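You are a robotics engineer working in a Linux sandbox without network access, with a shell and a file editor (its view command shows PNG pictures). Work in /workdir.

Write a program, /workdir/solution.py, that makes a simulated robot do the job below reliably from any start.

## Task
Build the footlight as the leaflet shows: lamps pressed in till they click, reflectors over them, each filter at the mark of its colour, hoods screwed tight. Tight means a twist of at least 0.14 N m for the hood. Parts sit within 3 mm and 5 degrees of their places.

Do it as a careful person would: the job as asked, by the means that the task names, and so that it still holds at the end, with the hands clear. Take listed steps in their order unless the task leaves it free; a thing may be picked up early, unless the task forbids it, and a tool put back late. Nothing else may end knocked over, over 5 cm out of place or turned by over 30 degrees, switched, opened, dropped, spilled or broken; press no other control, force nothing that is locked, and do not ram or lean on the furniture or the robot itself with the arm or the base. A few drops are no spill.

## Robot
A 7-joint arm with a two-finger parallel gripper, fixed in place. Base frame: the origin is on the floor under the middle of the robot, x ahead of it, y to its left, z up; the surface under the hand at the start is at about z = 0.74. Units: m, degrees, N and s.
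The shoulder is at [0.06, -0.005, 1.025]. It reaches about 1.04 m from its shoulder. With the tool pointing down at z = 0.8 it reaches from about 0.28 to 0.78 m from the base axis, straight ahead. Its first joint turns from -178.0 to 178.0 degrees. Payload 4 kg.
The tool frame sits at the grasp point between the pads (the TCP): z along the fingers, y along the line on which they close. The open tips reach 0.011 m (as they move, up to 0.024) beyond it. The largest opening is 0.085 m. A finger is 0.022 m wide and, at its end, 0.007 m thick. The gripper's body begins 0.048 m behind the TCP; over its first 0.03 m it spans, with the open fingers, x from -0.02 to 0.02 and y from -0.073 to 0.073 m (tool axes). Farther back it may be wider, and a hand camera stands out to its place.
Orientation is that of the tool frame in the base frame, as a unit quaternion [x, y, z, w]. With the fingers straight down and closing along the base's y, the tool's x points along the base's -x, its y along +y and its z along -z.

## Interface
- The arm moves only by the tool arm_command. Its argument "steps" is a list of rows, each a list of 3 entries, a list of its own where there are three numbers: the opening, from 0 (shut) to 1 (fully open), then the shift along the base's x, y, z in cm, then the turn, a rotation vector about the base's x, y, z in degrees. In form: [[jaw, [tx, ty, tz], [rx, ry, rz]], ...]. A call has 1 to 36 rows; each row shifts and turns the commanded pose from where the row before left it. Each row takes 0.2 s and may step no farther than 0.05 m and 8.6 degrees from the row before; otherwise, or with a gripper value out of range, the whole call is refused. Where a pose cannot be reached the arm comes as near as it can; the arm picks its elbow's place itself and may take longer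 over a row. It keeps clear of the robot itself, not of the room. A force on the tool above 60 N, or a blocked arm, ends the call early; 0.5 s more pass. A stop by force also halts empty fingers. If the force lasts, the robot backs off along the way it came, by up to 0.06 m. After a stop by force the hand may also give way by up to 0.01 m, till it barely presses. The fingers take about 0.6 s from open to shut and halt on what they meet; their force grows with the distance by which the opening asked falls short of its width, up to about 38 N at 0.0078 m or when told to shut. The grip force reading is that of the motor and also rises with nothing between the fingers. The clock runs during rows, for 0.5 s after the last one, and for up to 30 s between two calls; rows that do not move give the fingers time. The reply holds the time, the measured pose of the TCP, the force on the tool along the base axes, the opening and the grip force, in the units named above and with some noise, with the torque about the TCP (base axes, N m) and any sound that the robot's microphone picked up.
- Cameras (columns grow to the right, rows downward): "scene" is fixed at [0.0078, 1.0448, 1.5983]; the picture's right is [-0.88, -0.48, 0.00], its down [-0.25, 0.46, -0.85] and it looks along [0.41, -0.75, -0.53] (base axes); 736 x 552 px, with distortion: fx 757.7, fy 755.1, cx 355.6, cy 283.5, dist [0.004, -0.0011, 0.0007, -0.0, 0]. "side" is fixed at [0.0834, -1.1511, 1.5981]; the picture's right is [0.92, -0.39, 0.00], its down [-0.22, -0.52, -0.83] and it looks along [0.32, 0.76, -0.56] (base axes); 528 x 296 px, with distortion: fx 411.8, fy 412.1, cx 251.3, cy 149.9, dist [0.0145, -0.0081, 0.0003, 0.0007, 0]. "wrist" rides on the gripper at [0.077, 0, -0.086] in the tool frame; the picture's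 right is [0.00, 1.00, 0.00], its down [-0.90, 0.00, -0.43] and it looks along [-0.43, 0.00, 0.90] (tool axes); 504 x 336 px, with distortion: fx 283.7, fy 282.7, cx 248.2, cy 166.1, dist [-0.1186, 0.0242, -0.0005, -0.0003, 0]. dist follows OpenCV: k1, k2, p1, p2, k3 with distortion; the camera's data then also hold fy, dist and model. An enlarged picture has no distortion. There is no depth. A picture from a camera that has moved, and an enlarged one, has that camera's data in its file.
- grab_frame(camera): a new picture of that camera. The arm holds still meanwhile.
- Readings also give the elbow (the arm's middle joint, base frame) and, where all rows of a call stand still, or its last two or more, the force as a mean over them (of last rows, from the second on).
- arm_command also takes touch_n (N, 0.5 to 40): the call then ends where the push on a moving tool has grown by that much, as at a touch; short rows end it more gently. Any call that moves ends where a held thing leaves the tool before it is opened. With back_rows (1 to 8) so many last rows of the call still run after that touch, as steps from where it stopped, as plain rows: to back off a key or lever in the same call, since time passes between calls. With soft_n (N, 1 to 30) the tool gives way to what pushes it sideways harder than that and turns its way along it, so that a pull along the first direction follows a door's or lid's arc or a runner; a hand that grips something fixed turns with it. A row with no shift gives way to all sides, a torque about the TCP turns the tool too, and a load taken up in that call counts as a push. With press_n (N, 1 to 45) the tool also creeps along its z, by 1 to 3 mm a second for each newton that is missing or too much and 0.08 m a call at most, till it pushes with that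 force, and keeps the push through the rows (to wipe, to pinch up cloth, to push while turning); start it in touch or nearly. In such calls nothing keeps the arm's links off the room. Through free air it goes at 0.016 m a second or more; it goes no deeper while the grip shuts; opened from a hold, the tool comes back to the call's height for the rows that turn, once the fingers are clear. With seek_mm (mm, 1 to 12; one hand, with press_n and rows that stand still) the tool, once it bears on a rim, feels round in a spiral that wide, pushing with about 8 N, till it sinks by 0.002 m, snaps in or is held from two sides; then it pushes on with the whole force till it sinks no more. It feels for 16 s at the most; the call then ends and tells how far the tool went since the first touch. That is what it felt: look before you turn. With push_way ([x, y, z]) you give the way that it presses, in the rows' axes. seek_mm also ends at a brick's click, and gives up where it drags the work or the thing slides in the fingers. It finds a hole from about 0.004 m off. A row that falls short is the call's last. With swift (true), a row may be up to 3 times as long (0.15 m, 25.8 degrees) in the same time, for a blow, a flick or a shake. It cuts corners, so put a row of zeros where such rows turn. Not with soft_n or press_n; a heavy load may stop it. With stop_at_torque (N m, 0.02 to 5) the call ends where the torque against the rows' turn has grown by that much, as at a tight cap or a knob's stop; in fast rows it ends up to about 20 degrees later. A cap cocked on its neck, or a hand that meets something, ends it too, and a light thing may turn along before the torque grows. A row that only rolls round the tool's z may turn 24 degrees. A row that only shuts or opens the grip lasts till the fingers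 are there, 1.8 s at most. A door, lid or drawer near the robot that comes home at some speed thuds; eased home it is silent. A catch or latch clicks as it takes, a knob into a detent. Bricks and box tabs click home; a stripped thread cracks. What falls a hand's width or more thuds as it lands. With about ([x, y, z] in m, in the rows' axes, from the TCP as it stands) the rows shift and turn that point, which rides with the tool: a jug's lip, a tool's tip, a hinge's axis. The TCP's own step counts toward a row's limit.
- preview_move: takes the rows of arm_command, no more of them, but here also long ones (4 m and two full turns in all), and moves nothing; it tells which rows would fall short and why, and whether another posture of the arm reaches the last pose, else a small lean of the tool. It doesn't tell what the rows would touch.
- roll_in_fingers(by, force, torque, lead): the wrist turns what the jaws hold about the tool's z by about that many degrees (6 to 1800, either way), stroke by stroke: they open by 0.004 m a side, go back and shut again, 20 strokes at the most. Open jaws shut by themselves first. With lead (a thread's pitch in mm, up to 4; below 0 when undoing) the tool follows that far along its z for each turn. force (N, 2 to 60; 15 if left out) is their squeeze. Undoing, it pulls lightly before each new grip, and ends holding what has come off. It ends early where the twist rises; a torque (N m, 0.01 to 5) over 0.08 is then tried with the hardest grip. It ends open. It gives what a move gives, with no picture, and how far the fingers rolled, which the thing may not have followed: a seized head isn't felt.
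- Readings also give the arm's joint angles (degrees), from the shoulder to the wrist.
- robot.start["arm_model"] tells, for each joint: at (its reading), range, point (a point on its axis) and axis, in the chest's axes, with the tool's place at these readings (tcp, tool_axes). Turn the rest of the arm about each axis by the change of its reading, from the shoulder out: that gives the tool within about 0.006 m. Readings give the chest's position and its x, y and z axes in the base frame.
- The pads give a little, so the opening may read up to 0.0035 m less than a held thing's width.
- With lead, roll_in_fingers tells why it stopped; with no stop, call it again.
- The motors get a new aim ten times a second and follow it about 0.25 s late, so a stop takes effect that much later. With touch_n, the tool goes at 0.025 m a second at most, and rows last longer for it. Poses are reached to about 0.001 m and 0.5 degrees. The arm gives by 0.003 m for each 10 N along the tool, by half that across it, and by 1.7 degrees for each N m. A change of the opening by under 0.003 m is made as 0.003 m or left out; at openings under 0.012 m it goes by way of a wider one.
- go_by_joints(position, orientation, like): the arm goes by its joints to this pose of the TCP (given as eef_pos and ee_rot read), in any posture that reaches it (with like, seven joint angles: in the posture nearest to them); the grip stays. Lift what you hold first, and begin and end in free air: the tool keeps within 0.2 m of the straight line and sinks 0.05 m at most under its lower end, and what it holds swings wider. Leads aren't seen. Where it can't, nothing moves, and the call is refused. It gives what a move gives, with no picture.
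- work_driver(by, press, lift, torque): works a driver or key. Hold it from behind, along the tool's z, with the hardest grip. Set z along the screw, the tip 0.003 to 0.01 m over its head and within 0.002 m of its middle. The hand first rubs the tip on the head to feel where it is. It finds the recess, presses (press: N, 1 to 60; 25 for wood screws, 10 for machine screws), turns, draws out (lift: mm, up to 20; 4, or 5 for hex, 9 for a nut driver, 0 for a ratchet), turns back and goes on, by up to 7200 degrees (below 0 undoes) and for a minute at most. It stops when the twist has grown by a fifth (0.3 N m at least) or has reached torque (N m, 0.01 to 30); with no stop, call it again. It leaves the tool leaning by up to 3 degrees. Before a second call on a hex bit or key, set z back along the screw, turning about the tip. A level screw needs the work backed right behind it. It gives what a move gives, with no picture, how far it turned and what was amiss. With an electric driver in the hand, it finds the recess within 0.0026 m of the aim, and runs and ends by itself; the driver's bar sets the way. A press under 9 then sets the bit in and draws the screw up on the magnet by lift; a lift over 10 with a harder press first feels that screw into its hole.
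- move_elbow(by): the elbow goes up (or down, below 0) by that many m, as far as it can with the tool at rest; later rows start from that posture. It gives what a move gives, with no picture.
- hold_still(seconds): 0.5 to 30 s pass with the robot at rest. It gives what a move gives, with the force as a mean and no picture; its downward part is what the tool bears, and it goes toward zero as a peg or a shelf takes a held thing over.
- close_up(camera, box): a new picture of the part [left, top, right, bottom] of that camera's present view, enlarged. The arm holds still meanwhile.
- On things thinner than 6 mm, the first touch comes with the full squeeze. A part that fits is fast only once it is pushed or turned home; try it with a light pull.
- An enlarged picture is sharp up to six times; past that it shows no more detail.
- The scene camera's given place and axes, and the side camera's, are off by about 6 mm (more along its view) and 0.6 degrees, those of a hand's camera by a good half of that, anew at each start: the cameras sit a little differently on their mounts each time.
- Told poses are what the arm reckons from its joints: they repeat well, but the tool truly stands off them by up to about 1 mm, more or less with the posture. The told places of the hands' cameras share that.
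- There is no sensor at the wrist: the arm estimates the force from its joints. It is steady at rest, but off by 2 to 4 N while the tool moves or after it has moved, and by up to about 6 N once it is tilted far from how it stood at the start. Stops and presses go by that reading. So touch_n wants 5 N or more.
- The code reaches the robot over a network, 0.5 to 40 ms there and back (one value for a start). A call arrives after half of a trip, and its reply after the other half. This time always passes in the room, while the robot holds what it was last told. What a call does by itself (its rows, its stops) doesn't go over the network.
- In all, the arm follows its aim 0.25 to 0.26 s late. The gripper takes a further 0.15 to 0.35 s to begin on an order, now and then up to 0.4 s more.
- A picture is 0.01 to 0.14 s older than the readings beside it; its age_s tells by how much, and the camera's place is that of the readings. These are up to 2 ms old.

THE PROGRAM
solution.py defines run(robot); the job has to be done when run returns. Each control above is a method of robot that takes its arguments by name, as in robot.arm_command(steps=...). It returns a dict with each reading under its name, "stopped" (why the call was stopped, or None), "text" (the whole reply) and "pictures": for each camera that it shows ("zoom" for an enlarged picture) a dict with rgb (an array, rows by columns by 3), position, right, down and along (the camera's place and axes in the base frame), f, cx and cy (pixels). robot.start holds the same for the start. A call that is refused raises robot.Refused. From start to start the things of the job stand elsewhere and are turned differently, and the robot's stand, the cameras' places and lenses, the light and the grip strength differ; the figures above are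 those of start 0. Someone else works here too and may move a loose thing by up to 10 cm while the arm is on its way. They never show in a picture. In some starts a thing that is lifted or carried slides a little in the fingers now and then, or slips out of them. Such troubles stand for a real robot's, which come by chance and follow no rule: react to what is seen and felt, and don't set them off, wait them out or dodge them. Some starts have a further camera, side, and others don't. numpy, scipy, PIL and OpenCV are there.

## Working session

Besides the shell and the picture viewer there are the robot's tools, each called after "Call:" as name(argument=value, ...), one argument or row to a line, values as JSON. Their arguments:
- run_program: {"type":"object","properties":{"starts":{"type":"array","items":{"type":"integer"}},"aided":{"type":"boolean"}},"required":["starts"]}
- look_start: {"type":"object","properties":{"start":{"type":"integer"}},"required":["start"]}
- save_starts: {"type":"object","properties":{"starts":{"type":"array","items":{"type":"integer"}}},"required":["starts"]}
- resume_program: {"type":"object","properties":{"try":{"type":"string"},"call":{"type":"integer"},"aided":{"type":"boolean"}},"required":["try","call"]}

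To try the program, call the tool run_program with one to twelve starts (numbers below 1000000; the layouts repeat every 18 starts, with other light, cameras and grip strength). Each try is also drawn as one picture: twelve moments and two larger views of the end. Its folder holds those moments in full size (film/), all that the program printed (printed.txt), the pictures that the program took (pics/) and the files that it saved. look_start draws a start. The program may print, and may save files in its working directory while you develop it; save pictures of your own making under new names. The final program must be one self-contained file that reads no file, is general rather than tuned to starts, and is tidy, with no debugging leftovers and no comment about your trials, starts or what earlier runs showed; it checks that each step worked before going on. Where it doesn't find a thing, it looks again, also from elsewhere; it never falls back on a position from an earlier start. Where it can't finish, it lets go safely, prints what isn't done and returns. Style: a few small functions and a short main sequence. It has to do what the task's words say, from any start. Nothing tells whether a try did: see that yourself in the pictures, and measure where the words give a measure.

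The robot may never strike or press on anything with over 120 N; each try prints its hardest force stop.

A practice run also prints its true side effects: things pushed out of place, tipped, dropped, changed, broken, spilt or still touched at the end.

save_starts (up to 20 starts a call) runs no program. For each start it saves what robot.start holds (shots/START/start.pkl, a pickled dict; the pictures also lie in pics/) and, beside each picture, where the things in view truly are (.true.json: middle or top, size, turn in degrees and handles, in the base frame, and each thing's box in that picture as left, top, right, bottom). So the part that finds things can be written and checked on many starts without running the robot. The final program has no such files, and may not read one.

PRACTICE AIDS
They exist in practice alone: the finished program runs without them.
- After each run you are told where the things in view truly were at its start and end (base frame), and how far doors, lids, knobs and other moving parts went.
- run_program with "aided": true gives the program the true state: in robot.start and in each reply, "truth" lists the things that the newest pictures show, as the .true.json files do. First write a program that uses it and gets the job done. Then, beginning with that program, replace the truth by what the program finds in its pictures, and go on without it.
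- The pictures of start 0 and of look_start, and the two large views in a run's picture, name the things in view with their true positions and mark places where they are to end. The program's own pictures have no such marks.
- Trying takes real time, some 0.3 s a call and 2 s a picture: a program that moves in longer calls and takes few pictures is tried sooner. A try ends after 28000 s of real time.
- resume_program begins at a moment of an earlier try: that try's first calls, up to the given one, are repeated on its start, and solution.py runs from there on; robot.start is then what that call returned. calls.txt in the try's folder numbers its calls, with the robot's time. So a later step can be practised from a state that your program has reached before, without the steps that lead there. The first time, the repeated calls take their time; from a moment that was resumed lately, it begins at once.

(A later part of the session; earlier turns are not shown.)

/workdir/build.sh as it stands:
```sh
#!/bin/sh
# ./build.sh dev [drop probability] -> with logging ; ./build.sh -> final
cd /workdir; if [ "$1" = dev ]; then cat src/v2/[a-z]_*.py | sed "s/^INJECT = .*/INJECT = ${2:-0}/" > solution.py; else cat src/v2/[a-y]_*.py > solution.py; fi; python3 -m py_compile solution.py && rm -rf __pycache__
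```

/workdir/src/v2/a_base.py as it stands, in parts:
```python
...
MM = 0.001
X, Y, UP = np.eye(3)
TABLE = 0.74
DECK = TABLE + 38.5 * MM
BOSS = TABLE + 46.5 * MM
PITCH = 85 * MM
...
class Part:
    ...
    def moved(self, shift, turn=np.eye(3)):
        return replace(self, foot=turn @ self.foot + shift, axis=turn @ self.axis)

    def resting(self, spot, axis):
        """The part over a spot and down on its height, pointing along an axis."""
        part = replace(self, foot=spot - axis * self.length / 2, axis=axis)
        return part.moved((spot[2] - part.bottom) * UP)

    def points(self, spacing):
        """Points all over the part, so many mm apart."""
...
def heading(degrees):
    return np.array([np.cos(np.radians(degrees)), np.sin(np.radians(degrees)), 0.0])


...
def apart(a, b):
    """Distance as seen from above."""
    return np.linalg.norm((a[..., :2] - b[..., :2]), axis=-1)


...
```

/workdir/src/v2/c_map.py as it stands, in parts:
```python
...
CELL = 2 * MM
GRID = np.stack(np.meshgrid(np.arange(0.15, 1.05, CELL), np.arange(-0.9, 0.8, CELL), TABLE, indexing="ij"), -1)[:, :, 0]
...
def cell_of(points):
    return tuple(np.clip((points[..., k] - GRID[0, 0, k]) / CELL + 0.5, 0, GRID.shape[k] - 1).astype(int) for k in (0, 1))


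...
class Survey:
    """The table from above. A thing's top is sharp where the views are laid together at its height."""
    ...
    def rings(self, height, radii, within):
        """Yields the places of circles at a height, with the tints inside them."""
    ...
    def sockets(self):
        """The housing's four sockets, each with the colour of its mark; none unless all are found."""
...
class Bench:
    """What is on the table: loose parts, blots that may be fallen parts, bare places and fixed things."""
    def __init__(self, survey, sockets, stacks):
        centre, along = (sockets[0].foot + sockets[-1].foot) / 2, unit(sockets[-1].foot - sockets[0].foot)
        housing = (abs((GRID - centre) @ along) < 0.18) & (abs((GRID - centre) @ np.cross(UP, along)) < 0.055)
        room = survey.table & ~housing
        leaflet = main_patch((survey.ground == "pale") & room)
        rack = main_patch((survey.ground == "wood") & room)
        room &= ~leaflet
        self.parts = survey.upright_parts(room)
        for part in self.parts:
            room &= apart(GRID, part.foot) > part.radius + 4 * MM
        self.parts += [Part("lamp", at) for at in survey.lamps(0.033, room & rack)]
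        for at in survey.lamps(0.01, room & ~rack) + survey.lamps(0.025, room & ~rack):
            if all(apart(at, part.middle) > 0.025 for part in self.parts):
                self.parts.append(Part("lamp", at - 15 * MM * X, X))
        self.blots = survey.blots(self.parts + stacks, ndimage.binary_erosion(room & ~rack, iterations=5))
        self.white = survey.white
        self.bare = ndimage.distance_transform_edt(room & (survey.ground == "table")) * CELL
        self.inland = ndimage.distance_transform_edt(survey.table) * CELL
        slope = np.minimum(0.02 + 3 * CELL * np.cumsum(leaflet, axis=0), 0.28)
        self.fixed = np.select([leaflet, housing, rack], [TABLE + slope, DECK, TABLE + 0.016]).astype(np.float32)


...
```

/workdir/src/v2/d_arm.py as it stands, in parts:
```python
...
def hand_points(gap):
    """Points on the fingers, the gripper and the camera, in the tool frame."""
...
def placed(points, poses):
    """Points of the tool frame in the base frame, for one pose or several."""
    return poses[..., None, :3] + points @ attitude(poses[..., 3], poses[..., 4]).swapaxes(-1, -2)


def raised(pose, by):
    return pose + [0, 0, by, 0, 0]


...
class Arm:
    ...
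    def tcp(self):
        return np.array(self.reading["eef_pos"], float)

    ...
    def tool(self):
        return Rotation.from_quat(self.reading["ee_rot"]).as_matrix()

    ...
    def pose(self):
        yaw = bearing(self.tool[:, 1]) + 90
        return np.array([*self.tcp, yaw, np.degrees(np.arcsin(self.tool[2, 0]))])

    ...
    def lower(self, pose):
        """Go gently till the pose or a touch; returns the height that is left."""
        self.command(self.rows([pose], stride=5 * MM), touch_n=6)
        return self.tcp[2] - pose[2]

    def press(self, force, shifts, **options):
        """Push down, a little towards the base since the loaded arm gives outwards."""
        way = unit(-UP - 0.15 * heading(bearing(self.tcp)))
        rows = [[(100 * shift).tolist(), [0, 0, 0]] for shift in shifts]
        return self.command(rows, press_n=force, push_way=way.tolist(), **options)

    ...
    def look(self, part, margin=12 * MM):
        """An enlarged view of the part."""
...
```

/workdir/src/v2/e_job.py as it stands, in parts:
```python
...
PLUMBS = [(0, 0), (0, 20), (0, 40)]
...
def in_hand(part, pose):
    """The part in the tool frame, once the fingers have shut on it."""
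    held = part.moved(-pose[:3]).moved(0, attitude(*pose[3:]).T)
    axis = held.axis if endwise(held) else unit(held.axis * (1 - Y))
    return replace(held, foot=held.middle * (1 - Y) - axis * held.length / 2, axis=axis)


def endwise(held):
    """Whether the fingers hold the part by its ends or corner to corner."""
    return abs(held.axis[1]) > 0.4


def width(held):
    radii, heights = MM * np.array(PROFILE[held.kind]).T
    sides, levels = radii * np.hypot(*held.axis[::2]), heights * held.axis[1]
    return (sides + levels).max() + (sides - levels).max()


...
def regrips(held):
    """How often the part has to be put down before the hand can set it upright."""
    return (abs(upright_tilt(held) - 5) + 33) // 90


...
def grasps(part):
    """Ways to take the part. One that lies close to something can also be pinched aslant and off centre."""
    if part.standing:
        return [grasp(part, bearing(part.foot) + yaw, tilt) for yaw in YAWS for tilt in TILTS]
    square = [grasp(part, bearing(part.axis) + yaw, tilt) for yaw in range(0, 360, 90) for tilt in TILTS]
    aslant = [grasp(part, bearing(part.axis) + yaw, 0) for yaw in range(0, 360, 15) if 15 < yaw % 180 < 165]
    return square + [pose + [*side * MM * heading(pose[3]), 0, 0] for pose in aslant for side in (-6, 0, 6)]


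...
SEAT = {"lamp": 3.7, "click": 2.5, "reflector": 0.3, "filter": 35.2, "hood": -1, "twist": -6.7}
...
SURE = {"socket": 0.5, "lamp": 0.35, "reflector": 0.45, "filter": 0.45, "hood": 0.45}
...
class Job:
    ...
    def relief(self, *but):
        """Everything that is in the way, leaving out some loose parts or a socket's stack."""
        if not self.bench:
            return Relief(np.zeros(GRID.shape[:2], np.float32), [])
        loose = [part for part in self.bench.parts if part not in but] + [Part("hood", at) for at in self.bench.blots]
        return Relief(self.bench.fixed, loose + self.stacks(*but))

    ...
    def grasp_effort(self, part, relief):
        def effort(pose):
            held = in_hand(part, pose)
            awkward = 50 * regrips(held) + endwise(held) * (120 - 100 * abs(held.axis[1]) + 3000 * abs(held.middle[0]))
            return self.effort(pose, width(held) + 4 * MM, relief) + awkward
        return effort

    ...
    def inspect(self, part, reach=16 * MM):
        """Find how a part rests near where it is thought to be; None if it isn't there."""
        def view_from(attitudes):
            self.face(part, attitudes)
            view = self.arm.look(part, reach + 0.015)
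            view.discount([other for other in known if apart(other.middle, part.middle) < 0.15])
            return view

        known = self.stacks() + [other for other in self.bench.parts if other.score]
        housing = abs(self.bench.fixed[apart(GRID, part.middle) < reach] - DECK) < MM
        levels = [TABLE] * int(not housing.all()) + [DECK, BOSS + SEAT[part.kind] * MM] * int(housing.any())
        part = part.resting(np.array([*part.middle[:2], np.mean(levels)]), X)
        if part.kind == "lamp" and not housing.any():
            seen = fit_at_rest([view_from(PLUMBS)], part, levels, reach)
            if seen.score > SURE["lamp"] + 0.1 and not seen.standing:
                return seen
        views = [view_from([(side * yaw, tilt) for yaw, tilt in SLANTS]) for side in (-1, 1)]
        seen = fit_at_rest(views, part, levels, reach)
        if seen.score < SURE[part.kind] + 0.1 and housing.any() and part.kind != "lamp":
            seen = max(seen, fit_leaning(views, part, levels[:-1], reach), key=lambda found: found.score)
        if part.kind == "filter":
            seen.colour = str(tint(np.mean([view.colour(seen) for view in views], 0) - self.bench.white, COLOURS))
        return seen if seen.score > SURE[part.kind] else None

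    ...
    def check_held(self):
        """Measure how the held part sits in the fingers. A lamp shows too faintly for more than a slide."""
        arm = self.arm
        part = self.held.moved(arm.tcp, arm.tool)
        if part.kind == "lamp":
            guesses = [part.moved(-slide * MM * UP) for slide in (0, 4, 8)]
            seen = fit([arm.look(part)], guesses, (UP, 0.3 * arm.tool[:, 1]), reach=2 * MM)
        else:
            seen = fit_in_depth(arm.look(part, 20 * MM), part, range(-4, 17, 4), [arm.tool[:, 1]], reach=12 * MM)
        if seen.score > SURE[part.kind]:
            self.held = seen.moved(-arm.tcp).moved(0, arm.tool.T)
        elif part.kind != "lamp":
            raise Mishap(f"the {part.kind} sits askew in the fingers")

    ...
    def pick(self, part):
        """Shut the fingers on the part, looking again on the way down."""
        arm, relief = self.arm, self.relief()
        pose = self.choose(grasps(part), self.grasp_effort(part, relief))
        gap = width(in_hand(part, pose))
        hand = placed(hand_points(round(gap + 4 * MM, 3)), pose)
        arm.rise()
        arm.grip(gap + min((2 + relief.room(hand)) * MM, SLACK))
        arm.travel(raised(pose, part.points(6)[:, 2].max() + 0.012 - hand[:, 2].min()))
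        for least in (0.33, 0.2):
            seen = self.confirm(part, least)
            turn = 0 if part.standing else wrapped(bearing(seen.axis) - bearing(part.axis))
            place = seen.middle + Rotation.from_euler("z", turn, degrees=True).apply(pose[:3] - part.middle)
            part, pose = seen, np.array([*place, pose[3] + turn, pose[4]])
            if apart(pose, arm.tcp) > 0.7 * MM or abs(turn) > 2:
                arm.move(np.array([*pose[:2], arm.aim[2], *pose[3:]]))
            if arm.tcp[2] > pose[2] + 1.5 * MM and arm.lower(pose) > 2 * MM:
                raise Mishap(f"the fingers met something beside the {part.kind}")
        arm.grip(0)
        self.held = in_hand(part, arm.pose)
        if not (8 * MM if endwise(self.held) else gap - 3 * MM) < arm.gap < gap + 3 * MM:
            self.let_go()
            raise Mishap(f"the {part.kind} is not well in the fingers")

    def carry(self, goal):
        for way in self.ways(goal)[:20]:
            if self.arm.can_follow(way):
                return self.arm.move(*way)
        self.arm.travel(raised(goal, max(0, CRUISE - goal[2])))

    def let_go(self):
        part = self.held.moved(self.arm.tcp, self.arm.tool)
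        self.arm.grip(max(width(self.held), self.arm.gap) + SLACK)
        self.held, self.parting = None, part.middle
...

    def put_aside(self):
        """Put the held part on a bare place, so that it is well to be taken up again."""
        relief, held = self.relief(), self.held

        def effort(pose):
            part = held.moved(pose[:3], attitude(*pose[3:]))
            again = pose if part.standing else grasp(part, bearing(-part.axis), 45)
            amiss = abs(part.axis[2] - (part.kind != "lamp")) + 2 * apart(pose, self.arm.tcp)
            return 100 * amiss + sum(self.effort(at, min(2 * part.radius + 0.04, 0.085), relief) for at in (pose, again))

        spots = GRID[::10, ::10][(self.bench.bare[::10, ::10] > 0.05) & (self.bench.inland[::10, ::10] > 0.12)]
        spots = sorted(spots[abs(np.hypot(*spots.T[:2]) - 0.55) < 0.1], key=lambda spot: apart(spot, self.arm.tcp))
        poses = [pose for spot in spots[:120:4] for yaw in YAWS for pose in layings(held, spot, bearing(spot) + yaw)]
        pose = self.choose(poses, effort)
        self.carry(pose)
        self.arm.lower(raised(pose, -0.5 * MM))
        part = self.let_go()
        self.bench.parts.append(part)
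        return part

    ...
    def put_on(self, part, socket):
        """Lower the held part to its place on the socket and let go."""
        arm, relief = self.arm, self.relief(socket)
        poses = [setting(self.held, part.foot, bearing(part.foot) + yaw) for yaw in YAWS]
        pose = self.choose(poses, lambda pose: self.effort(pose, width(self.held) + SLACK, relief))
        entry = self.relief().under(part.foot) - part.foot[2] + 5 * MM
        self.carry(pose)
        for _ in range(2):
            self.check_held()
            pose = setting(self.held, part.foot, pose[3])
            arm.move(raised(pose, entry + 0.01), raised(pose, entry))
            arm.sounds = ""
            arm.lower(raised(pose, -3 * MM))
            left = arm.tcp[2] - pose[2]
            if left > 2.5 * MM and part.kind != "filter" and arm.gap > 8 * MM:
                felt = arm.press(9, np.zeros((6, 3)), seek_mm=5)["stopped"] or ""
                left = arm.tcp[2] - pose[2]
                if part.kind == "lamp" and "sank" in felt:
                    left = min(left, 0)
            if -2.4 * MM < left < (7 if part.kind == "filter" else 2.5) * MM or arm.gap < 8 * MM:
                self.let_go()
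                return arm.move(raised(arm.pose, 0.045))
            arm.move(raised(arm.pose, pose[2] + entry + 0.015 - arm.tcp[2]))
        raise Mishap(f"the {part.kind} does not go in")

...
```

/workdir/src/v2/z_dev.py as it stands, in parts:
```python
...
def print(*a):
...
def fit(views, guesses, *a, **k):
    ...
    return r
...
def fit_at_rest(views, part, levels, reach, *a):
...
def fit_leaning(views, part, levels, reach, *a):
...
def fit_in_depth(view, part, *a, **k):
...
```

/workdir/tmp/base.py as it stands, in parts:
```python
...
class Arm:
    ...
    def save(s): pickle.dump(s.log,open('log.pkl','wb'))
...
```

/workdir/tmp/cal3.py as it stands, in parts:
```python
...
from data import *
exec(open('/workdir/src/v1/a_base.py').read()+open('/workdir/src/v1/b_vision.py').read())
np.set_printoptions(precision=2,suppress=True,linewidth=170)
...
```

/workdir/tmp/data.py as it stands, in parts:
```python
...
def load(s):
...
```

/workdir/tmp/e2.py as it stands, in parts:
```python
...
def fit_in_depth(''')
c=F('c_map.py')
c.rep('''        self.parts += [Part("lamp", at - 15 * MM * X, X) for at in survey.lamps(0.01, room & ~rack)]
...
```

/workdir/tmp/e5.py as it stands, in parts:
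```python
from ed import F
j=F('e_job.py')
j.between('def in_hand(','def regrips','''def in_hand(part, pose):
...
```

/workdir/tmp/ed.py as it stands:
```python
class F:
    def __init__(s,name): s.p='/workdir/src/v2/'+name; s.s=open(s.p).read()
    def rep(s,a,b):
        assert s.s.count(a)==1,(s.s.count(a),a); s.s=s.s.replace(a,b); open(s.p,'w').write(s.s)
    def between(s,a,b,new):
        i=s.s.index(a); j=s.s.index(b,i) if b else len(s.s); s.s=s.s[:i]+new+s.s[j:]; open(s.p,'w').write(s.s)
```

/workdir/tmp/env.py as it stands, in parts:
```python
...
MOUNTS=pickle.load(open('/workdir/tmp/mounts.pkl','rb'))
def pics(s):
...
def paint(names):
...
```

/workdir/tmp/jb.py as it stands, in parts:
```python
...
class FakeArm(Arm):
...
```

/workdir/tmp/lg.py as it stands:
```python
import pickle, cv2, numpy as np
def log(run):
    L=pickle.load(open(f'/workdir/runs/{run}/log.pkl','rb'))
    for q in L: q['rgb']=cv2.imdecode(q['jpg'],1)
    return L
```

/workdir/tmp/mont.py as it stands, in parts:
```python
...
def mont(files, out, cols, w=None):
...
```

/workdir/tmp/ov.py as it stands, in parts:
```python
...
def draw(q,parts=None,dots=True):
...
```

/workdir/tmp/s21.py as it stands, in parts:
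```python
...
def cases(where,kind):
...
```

```bash
cd /workdir/tmp; cat > s22.py <<'E'
from s21 import *
for kind in sys.argv[1:]:
    out=[]; last=None
    for run,i,q,v,g in cases('check_held',kind):
        if last==(run,i-1): continue
        last=(run,i); y=q['tool'][:,1]; x=np.cross(y,UP); row=[]
        for off in (0*UP,7*MM*UP,5*MM*x+4*MM*UP):
            h=g.moved(off)
            a=fit([v],[h.moved(-s*MM*UP) for s in (0,4,8,12)],(UP,0.3*y),reach=2*MM)
            c=fit_in_depth(v,h,range(-4,17,4),[y],reach=12*MM)
            row.append([(p.score,(p.middle-g.middle)[2]*1000,(p.middle-g.middle)@x*1000) for p in (a,c)])
        out.append(row)
    out=np.array(out); np.save(f'held_{kind}.npy',out)
    for o in range(3):
        a,c=out[:,o,0],out[:,o,1]; d=c[:,0]-a[:,0]
        print(kind,o,'score a min/med %.2f %.2f'%(a[:,0].min(),np.median(a[:,0])),'dz a',np.percentile(a[:,1],[0,5,50,95,100]).round(1),'c-a',np.percentile(d,[0,10,50,90,100]).round(2),'c dx',np.percentile(c[:,2],[0,5,50,95,100]).round(1),flush=True)
E
python3 s22.py reflector > a.txt & python3 s22.py filter hood > b.txt; wait; cat a.txt b.txt; python3 - <<'E'
import numpy as np
np.set_printoptions(precision=2,suppress=True,linewidth=200)
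for k in ('reflector','filter','hood'):
    o=np.load(f'/workdir/tmp/held_{k}.npy')[:,0]; d=o[:,1,0]-o[:,0,0]
    for r in o[np.argsort(-d)[:7]]: print(k,r.ravel())
E
```

```text
reflector 0 score a min/med 0.47 0.78 dz a [-1.9 -1.1 -0.1  0.6  1.3] c-a [-0.1  -0.04  0.01  0.1   0.24] c dx [-2.6 -2.  -0.3  2.1  7.6]
reflector 1 score a min/med 0.47 0.79 dz a [-2.7 -1.2 -0.1  0.6  1.3] c-a [-0.08 -0.04  0.01  0.12  0.24] c dx [-2.2 -1.9 -0.3  2.1  6.3]
reflector 2 score a min/med 0.36 0.60 dz a [-17.6 -12.3  -5.8   6.2   9.7] c-a [0.03 0.06 0.19 0.46 0.61] c dx [-2.6 -2.  -0.3  5.1  7.9]
filter 0 score a min/med 0.53 0.63 dz a [-5.6 -2.1 -0.1  0.8  1.3] c-a [-0.02 -0.    0.02  0.05  0.07] c dx [-1.  -0.7  0.3  1.1  1.6]
filter 1 score a min/med 0.53 0.63 dz a [-5.6 -2.  -0.1  0.7  1.3] c-a [-0.01  0.    0.02  0.04  0.07] c dx [-1.  -0.7  0.2  1.2  1.6]
filter 2 score a min/med 0.15 0.34 dz a [-30.4 -10.5  -5.3  -0.9   1.5] c-a [0.12 0.17 0.38 0.47 0.54] c dx [-0.7 -0.5  0.2  1.1  1.6]
hood 0 score a min/med 0.62 0.82 dz a [-1.1 -1.1 -0.1  0.5  0.8] c-a [-0.01 -0.    0.02  0.04  0.26] c dx [-1.8 -1.  -0.4  0.3  0.5]
hood 1 score a min/med 0.62 0.82 dz a [-1.1 -0.9 -0.1  0.7  2.2] c-a [-0.01 -0.    0.02  0.04  0.28] c dx [-1.9 -1.  -0.4  0.3  0.5]
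hood 2 score a min/med 0.19 0.43 dz a [-22.9 -16.9  -5.5   5.8  14.3] c-a [0.08 0.29 0.37 0.6  0.69] c dx [-1.8 -1.  -0.4  0.3  0.6]
reflector [ 0.53 -0.8   0.    0.77  1.63 -2.2 ]
reflector [ 0.59  0.53  0.    0.8   2.37 -2.01]
reflector [  0.47   1.18   0.     0.64 -12.04   7.6 ]
reflector [ 0.63  0.13 -0.    0.78  1.89 -2.04]
reflector [ 0.67 -0.69  0.    0.82  1.01 -1.91]
reflector [ 0.58 -1.82  0.    0.7  -2.6   1.3 ]
reflector [ 0.59 -0.64  0.    0.7  -1.6  -0.89]
filter [ 0.53  0.14 -0.    0.59 -1.71  1.18]
filter [ 0.61 -0.32 -0.    0.67 -0.7   0.01]
filter [ 0.67  0.18 -0.    0.72 -1.12  0.8 ]
filter [ 0.8  -2.58 -0.    0.85  0.14 -0.61]
filter [ 0.63  0.18  0.    0.67 -1.52  0.93]
filter [ 0.61  1.28 -0.    0.66 -1.21  1.58]
filter [ 0.62  0.74 -0.    0.66  0.04  0.63]
hood [ 0.62 -0.42  0.    0.88  0.61 -0.79]
hood [ 0.69 -1.11  0.    0.94  0.12  0.33]
hood [ 0.71 -0.39 -0.    0.76  0.6  -0.92]
hood [ 0.89  0.78  0.    0.94  0.44 -0.52]
hood [ 0.75 -0.07  0.    0.79 -0.4   0.3 ]
hood [ 0.76  0.25  0.    0.8  -0.26  0.52]
hood [ 0.72 -0.39  0.    0.76  0.13 -0.6 ]
```

```bash
cd /workdir/tmp; cat > s23.py <<'E'
from s21 import *
pc=lambda a: np.percentile(a,[0,3,10,50,90,97,100]).round(2)
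if sys.argv[1]=='held':
  for kind in ('reflector','filter','hood'):
    out=[]; last=None
    for run,i,q,v,g in cases('check_held',kind):
        if last==(run,i-1): continue
        last=(run,i); y=q['tool'][:,1]; x=np.cross(y,UP); row=[]
        for blur in (3,2):
            b=fit([v],[g.moved(-s*MM*UP) for s in range(0,15,2)],(X,Y,UP),[y],reach=4*MM,blur=blur)
            row.append((b.score,(b.middle-g.middle)[2]*1000,(b.middle-g.middle)@x*1000))
        out.append(row)
    out=np.array(out)
    for o in range(2): print(kind,o,'score',pc(out[:,o,0]),'dz',pc(out[:,o,1]),'dx',pc(out[:,o,2]),flush=True)
else:
  for kind in ('reflector','filter','hood'):
    out=[]
    for run,i,q,v,g in cases('confirm',kind):
        if not g.standing or q['fits'][0][3]<0.3: continue
        r=[fit([v],[g],reach=6*MM,blur=b) for b in (3,2,1)]
        best=max(r,key=lambda p:p.score)
        out.append([(p.score,apart(p.middle,best.middle)*1000) for p in r])
    out=np.array(out)
    for o in range(3): print(kind,o,len(out),'score',pc(out[:,o,0]),'off',pc(out[:,o,1]),flush=True)
E
python3 s23.py held > a.txt & python3 s23.py confirm > b.txt; wait; cat a.txt b.txt
```

```text
reflector 0 score [0.67 0.68 0.69 0.8  0.96 0.98 0.99] dz [-8.13 -3.87 -2.51 -0.09  0.81  1.45  2.37] dx [-2.13 -2.   -1.51 -0.2   0.93  2.81  6.1 ]
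reflector 1 score [0.61 0.65 0.74 0.8  0.96 0.98 0.99] dz [-7.9  -3.93 -1.06  0.08  0.81  1.66  2.37] dx [-2.36 -2.06 -1.87 -0.31  0.53  3.46  4.18]
filter 0 score [0.57 0.58 0.6  0.66 0.74 0.81 0.85] dz [-5.46 -2.   -1.7  -0.65  0.18  0.41  0.56] dx [-0.78 -0.62 -0.44  0.32  1.07  1.28  1.59]
filter 1 score [0.58 0.58 0.6  0.66 0.75 0.82 0.84] dz [-5.13 -2.63 -1.98 -0.7   0.24  0.54  0.81] dx [-0.65 -0.59 -0.4   0.27  1.09  1.45  1.59]
hood 0 score [0.7  0.73 0.77 0.83 0.92 0.94 0.94] dz [-0.67 -0.6  -0.44  0.14  0.63  0.77  0.79] dx [-1.92 -1.17 -0.94 -0.38  0.01  0.3   0.54]
hood 1 score [0.7  0.73 0.77 0.84 0.93 0.93 0.94] dz [-0.72 -0.6  -0.49  0.12  0.62  0.72  0.81] dx [-1.95 -1.06 -0.85 -0.41  0.13  0.3   0.51]
reflector 0 144 score [0.41 0.49 0.61 0.82 0.91 0.97 0.98] off [0.   0.   0.   0.01 0.03 0.28 2.12]
reflector 1 144 score [0.43 0.51 0.62 0.82 0.91 0.97 0.98] off [0.   0.   0.   0.01 0.03 0.17 2.49]
reflector 2 144 score [0.44 0.5  0.62 0.82 0.91 0.97 0.98] off [0.   0.   0.   0.01 0.02 0.05 1.69]
filter 0 110 score [0.38 0.41 0.6  0.74 0.8  0.82 0.85] off [0.   0.   0.   0.01 0.52 0.62 6.01]
filter 1 110 score [0.4  0.42 0.6  0.74 0.8  0.83 0.84] off [0.   0.   0.   0.01 0.44 0.59 0.9 ]
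filter 2 110 score [0.41 0.43 0.6  0.74 0.81 0.82 0.85] off [0.   0.   0.   0.01 0.08 0.47 0.64]
hood 0 92 score [0.68 0.81 0.83 0.9  0.96 0.98 0.99] off [0.   0.   0.   0.01 0.02 0.02 0.08]
hood 1 92 score [0.69 0.82 0.84 0.9  0.96 0.98 0.99] off [0.   0.   0.   0.01 0.02 0.03 0.13]
hood 2 92 score [0.69 0.81 0.84 0.9  0.96 0.98 0.99] off [0.   0.   0.   0.01 0.02 0.02 0.13]
```

```bash
cd /workdir/tmp; cat > s24.py <<'E'
from s21 import *
from ov import draw
ims=[]; last=None
for run,i,q,v,g in cases('check_held','reflector'):
    if last==(run,i-1): continue
    last=(run,i); y=q['tool'][:,1]
    b=fit([v],[g.moved(-s*MM*UP) for s in range(0,15,2)],(X,Y,UP),[y],reach=4*MM,blur=2)
    if np.linalg.norm(b.middle-g.middle)>2.8*MM:
        print(run,i,'%.2f'%b.score,(b.middle-g.middle)*1000,b.axis); ims.append(draw(q,[g,b])[20:320,100:400])
mont(ims[:6],'o.png',3,450)
E
python3 s24.py
```

```text
019_start39 52 0.63 [-3.252  0.685 -4.041] [0.001 0.002 1.   ]
020_start44 123 0.80 [ 1.534 -1.357  2.37 ] [-0.068  0.036  0.997]
020_start44 129 0.61 [-2.73   3.372 -7.897] [-0.002 -0.004  1.   ]
023_start57 53 0.68 [-1.045 -0.254 -2.634] [-0.036  0.011  0.999]
023_start57 57 0.65 [-3.877  0.795 -3.895] [ 0.02  -0.003  1.   ]
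023_start57 77 0.68 [-2.001  0.226 -2.838] [-0.034  0.001  0.999]
```

View /workdir/tmp/o.png

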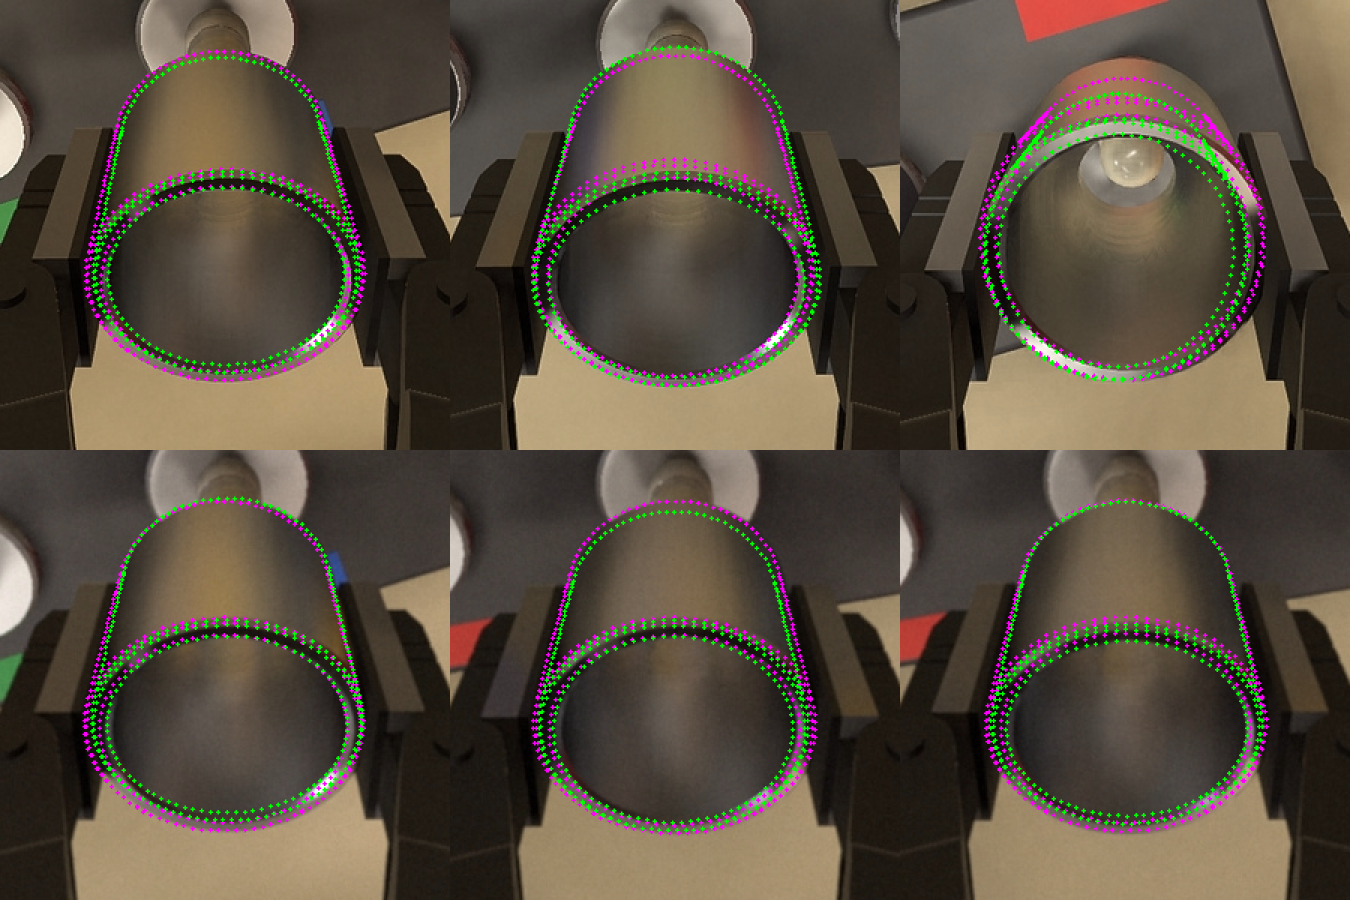

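```bash
cd /workdir/tmp; cat > s25.py <<'E'
from s21 import *
pc=lambda a: np.percentile(a,[0,3,10,50,90,97,100]).round(2)
out=[]; last=None
for run,i,q,v,g in cases('check_held','reflector'):
    if last==(run,i-1): continue
    last=(run,i); y=q['tool'][:,1]; x=np.cross(y,UP); row=[]
    def turned(p,d):
        R=Rotation.from_rotvec(y*d,degrees=True).as_matrix(); return p.moved(p.middle-R@p.middle,R)
    for turns,piv in [((0,),[]),((0,),[y]),((-10,0,10),[y])]:
        b=fit([v],[turned(g.moved(-s*MM*UP),d) for s in (0,4,8,12) for d in turns],(UP,0.3*y),piv,reach=2*MM)
        row.append((b.score,(b.foot-g.foot)[2]*1000,(b.foot-g.foot)@x*1000,np.degrees((b.axis-g.axis)@x)))
    out.append(row)
    if (run,i) in (('020_start44',129),('020_start44',123),('023_start57',57)): print(run,i,np.array(row).round(2).tolist())
out=np.array(out)
for o in range(3): print(o,'score',pc(out[:,o,0]),'dz',pc(out[:,o,1]),'dx',pc(out[:,o,2]),'ang',pc(out[:,o,3]),flush=True)
E
python3 s25.py
```

```text
020_start44 123 [[0.59, 0.53, 0.0, 0.0], [0.71, -1.12, -1.75, 5.13], [0.71, -1.16, -1.76, 5.14]]
020_start44 129 [[0.47, 1.18, 0.0, 0.0], [0.7, -0.27, -2.19, 6.39], [0.62, -0.97, -4.51, 13.18]]
023_start57 57 [[0.69, 0.01, -0.0, 0.0], [0.69, -0.18, -0.26, 0.75], [0.6, -1.11, -0.47, 1.38]]
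0 score [0.47 0.57 0.65 0.78 0.93 0.97 0.98] dz [-1.91 -1.46 -0.87 -0.09  0.44  0.74  1.26] dx [-0. -0. -0.  0.  0.  0.  0.] ang [0. 0. 0. 0. 0. 0. 0.]
1 score [0.57 0.65 0.69 0.79 0.95 0.98 0.99] dz [-3.17 -1.76 -1.3  -0.27  0.25  0.42  1.02] dx [-2.6  -1.99 -0.85 -0.15  0.12  0.3   0.74] ang [-2.15 -0.86 -0.34  0.45  2.49  5.81  7.61]
2 score [0.6  0.62 0.67 0.79 0.95 0.98 0.98] dz [-12.21  -2.2   -1.43  -0.27   0.25   0.41   1.02] dx [-4.51 -2.1  -0.93 -0.15  0.12  0.38  2.16] ang [-6.31 -1.1  -0.34  0.45  2.72  6.14 13.18]
```

```bash
cd /workdir/tmp; cat > e6.py <<'E'
from ed import F
j=F('e_job.py')
j.between('''        """Measure how the held part sits''','''        if seen.score > SURE[part.kind]:
            self.held''','''        """Measure how the held part sits in the fingers. A shiny one shows too faintly to tell its distance."""
        arm = self.arm
        part, across = self.held.moved(arm.tcp, arm.tool), arm.tool[:, 1]
        slid = [part.moved(-slide * MM * UP) for slide in (0, 4, 8, 12)]
        if part.kind == "lamp":
            seen = fit([arm.look(part)], slid[:3], (UP, 0.3 * across), reach=2 * MM)
        elif part.kind == "reflector":
            seen = fit([arm.look(part, 20 * MM)], slid, (UP, 0.3 * across), [across], reach=2 * MM)
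        else:
            seen = fit_in_depth(arm.look(part, 20 * MM), part, range(-4, 17, 4), [across], reach=12 * MM)
''')
j.between('''            arm.lower(raised(pose, -3 * MM))''','''                self.let_go()
                return''','''            arm.lower(raised(pose, least - 0.6 * MM))
            left = arm.tcp[2] - pose[2]
            if left > most and arm.gap > 8 * MM:
                felt = arm.press(9, np.zeros((6, 3)), seek_mm=5)["stopped"] or ""
                left = arm.tcp[2] - pose[2]
                if part.kind == "lamp" and "sank" in felt:
                    left = min(left, 0)
            if left < most and (left > least or part.kind != "lamp") or arm.gap < 8 * MM:
''')
j.rep('''        self.carry(pose)
        for _ in range(2):''','''        least, most = MM * np.array({"lamp": (-2.4, 2.5), "filter": (-3, 7)}.get(part.kind, (-4, 3.5)))
        self.carry(pose)
        for _ in range(2):''')
j.between('''        housing = abs(self.bench.fixed''','''        part = part.resting(''','''        ground = np.maximum(self.bench.fixed[apart(GRID, part.middle) < reach], TABLE)
        levels = [level for level in (TABLE, RACK, DECK) if (abs(ground - level) < 0.1 * MM).any()] or [TABLE]
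        levels += [BOSS + SEAT[part.kind] * MM] * (DECK in levels)
''')
j.rep('''part.kind == "lamp" and not housing.any():
            seen = fit_at_rest([view_from(PLUMBS)], part, levels, reach)''','''part.kind == "lamp" and DECK not in levels:
            seen = fit_at_rest([view_from(PLUMBS)], part, [TABLE], reach)''')
j.rep('''and housing.any() and part.kind != "lamp":
            seen = max(seen, fit_leaning(views, part, levels[:-1], reach)''','''and len(levels) > 1 and part.kind != "lamp":
            seen = max(seen, fit_leaning(views, part, levels[:-1], reach)''')
a=F('a_base.py'); a.rep('DECK = ','RACK = TABLE + 16 * MM\nDECK = ')
c=F('c_map.py'); c.rep('TABLE + 0.016]','RACK]')
E
python3 e6.py; sed -n '/def put_on/,/def over/p' ../src/v2/e_job.py; cat data.py | head -30
```

```text
    def put_on(self, part, socket):
        """Lower the held part to its place on the socket and let go."""
        arm, relief = self.arm, self.relief(socket)
        poses = [setting(self.held, part.foot, bearing(part.foot) + yaw) for yaw in YAWS]
        pose = self.choose(poses, lambda pose: self.effort(pose, width(self.held) + SLACK, relief))
        entry = self.relief().under(part.foot) - part.foot[2] + 5 * MM
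        least, most = MM * np.array({"lamp": (-2.4, 2.5), "filter": (-3, 7)}.get(part.kind, (-4, 3.5)))
        self.carry(pose)
        for _ in range(2):
            self.check_held()
            pose = setting(self.held, part.foot, pose[3])
            arm.move(raised(pose, entry + 0.01), raised(pose, entry))
            arm.sounds = ""
            arm.lower(raised(pose, least - 0.6 * MM))
            left = arm.tcp[2] - pose[2]
            if left > most and arm.gap > 8 * MM:
                felt = arm.press(9, np.zeros((6, 3)), seek_mm=5)["stopped"] or ""
                left = arm.tcp[2] - pose[2]
                if part.kind == "lamp" and "sank" in felt:
                    left = min(left, 0)
            if left < most and (left > least or part.kind != "lamp") or arm.gap < 8 * MM:
                self.let_go()
                return arm.move(raised(arm.pose, 0.045))
            arm.move(raised(arm.pose, pose[2] + entry + 0.015 - arm.tcp[2]))
        raise Mishap(f"the {part.kind} does not go in")

    def over(self, part, socket, opening, turns=(0,)):
import pickle,glob,numpy as np
def load(s):
    f=sorted(glob.glob('/workdir/runs/01[01]_start%d/log.pkl'%s))[-1]
    L,T=pickle.load(open(f,'rb'))
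    things=[]
    for tl in T:
        for t in tl:
            if not any(t['name']==u['name'] and np.allclose(t['centre'],u['centre'],atol=0.004) for u in things): things.append(t)
    return [p for p in L if p['tag']=='survey'],[p for p in L if p['tag']=='cal'],things
```

```bash
cd /workdir/tmp; cat > s26.py <<'E'
from jb import *
rng=np.random.default_rng(0)
for s in range(int(sys.argv[1]),int(sys.argv[2])):
    P,T=pics(s); m=MOUNTS[s]; m=m[0] if isinstance(m,tuple) else m
    S=Survey(P,m); socks=S.sockets()
    j=Job.__new__(Job); j.arm=FakeArm(); j.done={k:[] for k in socks}; j.bench=Bench(S,socks,[]); j.held=None
    for n,p in enumerate(j.bench.parts):
        if p.kind=='lamp' and not p.standing:
            t=min((t for t in T if t['name']=='lamp'),key=lambda t:apart(np.array(t['centre']),p.middle))
            if apart(np.array(t['centre']),p.middle)>0.015: print('notruth',end=' '); continue
            yaw=t.get('yaw_deg',t.get('turn',t.get('yaw')))
            j.bench.parts[n]=p.resting(np.array([*t['centre'][:2],TABLE]),heading(yaw))
    out=[]
    def best(p,*but):
        R=j.relief(p,*but); G=grasps(p); e=j.grasp_effort(p,R); E=[e(g) for g in G]; g=G[np.argmin(E)]; h=in_hand(p,g)
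        return min(E),g,h,R.room(placed(hand_points(round(width(h)+4*MM,3)),g))
    for p in j.bench.parts:
        E,g,h,room=best(p)
        if E==np.inf: out.append(p.kind[0]+':NONE')
        elif room<10 or regrips(h): out.append('%s:r%d%s%s'%(p.kind[0],room,'R'*int(regrips(h)),'e%.1f'%abs(h.axis[1]) if endwise(h) else ''))
    # lamps anywhere close to the rack or housing
    near=ndimage.distance_transform_edt(j.bench.fixed==0)*CELL; spots=GRID[(near>8*MM)&(near<22*MM)&(GRID[...,0]<0.72)&(GRID[...,0]>0.33)]; bad=n=0
    loose=list(j.bench.parts); j.bench.parts=[]; j.bench.blots=[]
    while n<12:
        p=Part('lamp',0*UP).resting(spots[rng.integers(len(spots))],heading(rng.uniform(0,360)))
        if (j.bench.fixed[cell_of(p.points(2))]>0).any(): continue
        n+=1; bad+=best(p)[0]==np.inf
    print(s,len(loose),*out,'| close lamps failing %d/%d'%(bad,n),flush=True)
E
python3 -c "
from data import *
print([t for t in load(35)[2] if t['name']=='lamp'][0])"; python3 s26.py 18 27 > a.txt 2>&1 & python3 s26.py 27 36 > b.txt 2>&1; wait; cat a.txt b.txt
```

```text
{'name': 'lamp', 'centre': [0.368, 0.064, 0.748], 'size': [0.016, 0.016, 0.03], 'yaw': -105.0, 'tilt': 90, 'foot_top_z': [0.74, 0.756]}
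Traceback (most recent call last):
  File "/workdir/tmp/s26.py", line 6, in <module>
    j=Job.__new__(Job); j.arm=FakeArm(); j.done={k:[] for k in socks}; j.bench=Bench(S,socks,[]); j.held=None
                                                                               ~~~~~^^^^^^^^^^^^
  File "<string>", line 403, in __init__
IndexError: list index out of range
27 16 l:r14R l:r2 l:r10R l:r4 | close lamps failing 0/12
Traceback (most recent call last):
  File "/workdir/tmp/s26.py", line 6, in <module>
    j=Job.__new__(Job); j.arm=FakeArm(); j.done={k:[] for k in socks}; j.bench=Bench(S,socks,[]); j.held=None
                                                                               ~~~~~^^^^^^^^^^^^
  File "<string>", line 403, in __init__
IndexError: list index out of range
```

```bash
cd /workdir/tmp; cat > s27.py <<'E'
from jb import *
ims=[]
for s in range(18,36):
    P,T=pics(s); m=MOUNTS[s]; m=m[0] if isinstance(m,tuple) else m
    S=Survey(P,np.zeros(6)); k=S.sockets(); S2=Survey(P,m); k2=S2.sockets()
    print(s,len(P),len(k),len(k2),S.table.sum(),S2.table.sum(),len(list(S.rings(BOSS-TABLE,[22],S.table))),flush=True)
    if not k2 and len(ims)<4:
        im=paint(S2.ground); im[~S2.table]//=2; ims.append(im)
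mont(ims,'o.png',2,700)
E
python3 s27.py
```

```text
18 8 0 0 218008 219340 10
19 8 4 4 217661 213565 10
20 8 0 0 214578 218526 8
21 8 4 4 224311 220498 11
22 8 0 4 212728 209604 10
23 8 0 0 220724 218171 9
24 8 4 4 217481 218607 11
25 8 4 4 219063 219905 12
26 8 4 4 224324 219443 12
27 8 4 4 220489 218875 10
28 8 0 0 227448 218912 10
29 8 4 4 210210 208497 13
30 8 0 0 223669 217517 10
31 8 4 4 224135 218661 9
32 8 0 0 215427 213300 12
33 8 0 0 225226 219468 11
34 8 4 4 219970 219725 10
35 8 4 4 221586 219329 12
```

View /workdir/tmp/o.png

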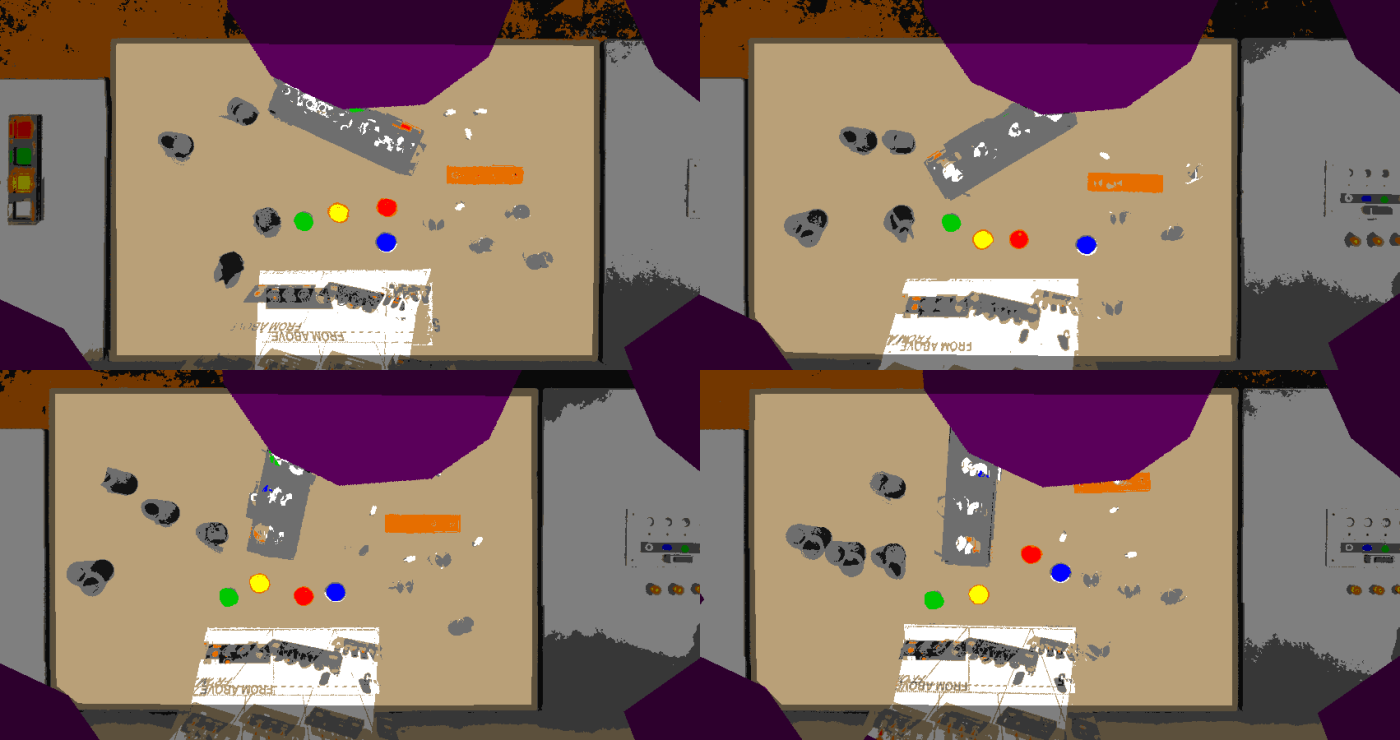

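```bash
cd /workdir/tmp; python3 - <<'E'
s=open('s26.py').read()
s=s.replace("socks=S.sockets()","H=[t for t in T if 'housing' in t['name']][0]; socks=[Part('socket',np.array([*H['centre'][:2],BOSS])+heading(H['yaw'])*PITCH*k,colour='red') for k in (-1.5,-.5,.5,1.5)]")
open('s26.py','w').write(s)
E
python3 s26.py 18 27 > a.txt 2>&1 & python3 s26.py 27 36 > b.txt 2>&1; wait; cat a.txt b.txt
```

```text
18 16 l:r14R l:r14R | close lamps failing 0/12
19 15 l:r14R l:r14R | close lamps failing 1/12
20 15 l:r14R | close lamps failing 0/12
21 16 l:r14R l:r14R l:r6 | close lamps failing 2/12
22 15 l:r14R l:r14R | close lamps failing 0/12
23 15 l:r2 l:r10R | close lamps failing 0/12
24 16 l:r4R | close lamps failing 1/12
25 16 | close lamps failing 0/12
26 14 | close lamps failing 0/12
27 16 l:r14R l:r2 l:r10R l:r4 | close lamps failing 0/12
28 15 l:r14R | close lamps failing 0/12
29 15 l:r14R l:r14R | close lamps failing 2/12
30 16 l:r10R | close lamps failing 1/12
31 16 l:r14R l:r14R | close lamps failing 0/12
32 16 l:r14R l:r14R | close lamps failing 1/12
33 16 l:r14R | close lamps failing 0/12
34 16 l:r14R l:r14Re1.0 l:r4R | close lamps failing 0/12
35 14 l:r14R l:r6Re0.9 | close lamps failing 0/12
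```

```bash
cd /workdir/tmp; sed -i 's/for side in (-6, 0, 6)\]/for side in (-9, -5, 0, 5, 9)]/' ../src/v2/e_job.py; python3 s26.py 19 25 > a.txt 2>&1 & python3 s26.py 29 36 > b.txt 2>&1; wait; cat a.txt b.txt; cd ..; ./build.sh dev 0
```

```text
19 15 l:r14R l:r14R | close lamps failing 2/12
20 15 l:r14R | close lamps failing 0/12
21 16 l:r14R l:r14R l:r6 | close lamps failing 0/12
22 15 l:r14R l:r14R | close lamps failing 0/12
23 15 l:r2 l:r10R | close lamps failing 0/12
24 16 l:r4R | close lamps failing 0/12
29 15 l:r14R l:r14R | close lamps failing 0/12
30 16 l:r10R | close lamps failing 0/12
31 16 l:r14R l:r14R | close lamps failing 0/12
32 16 l:r14R l:r14R | close lamps failing 0/12
33 16 l:r14R | close lamps failing 0/12
34 16 l:r14R l:r14Re1.0 l:r4R | close lamps failing 0/12
35 14 l:r14R l:r6Re0.9 | close lamps failing 0/12
```

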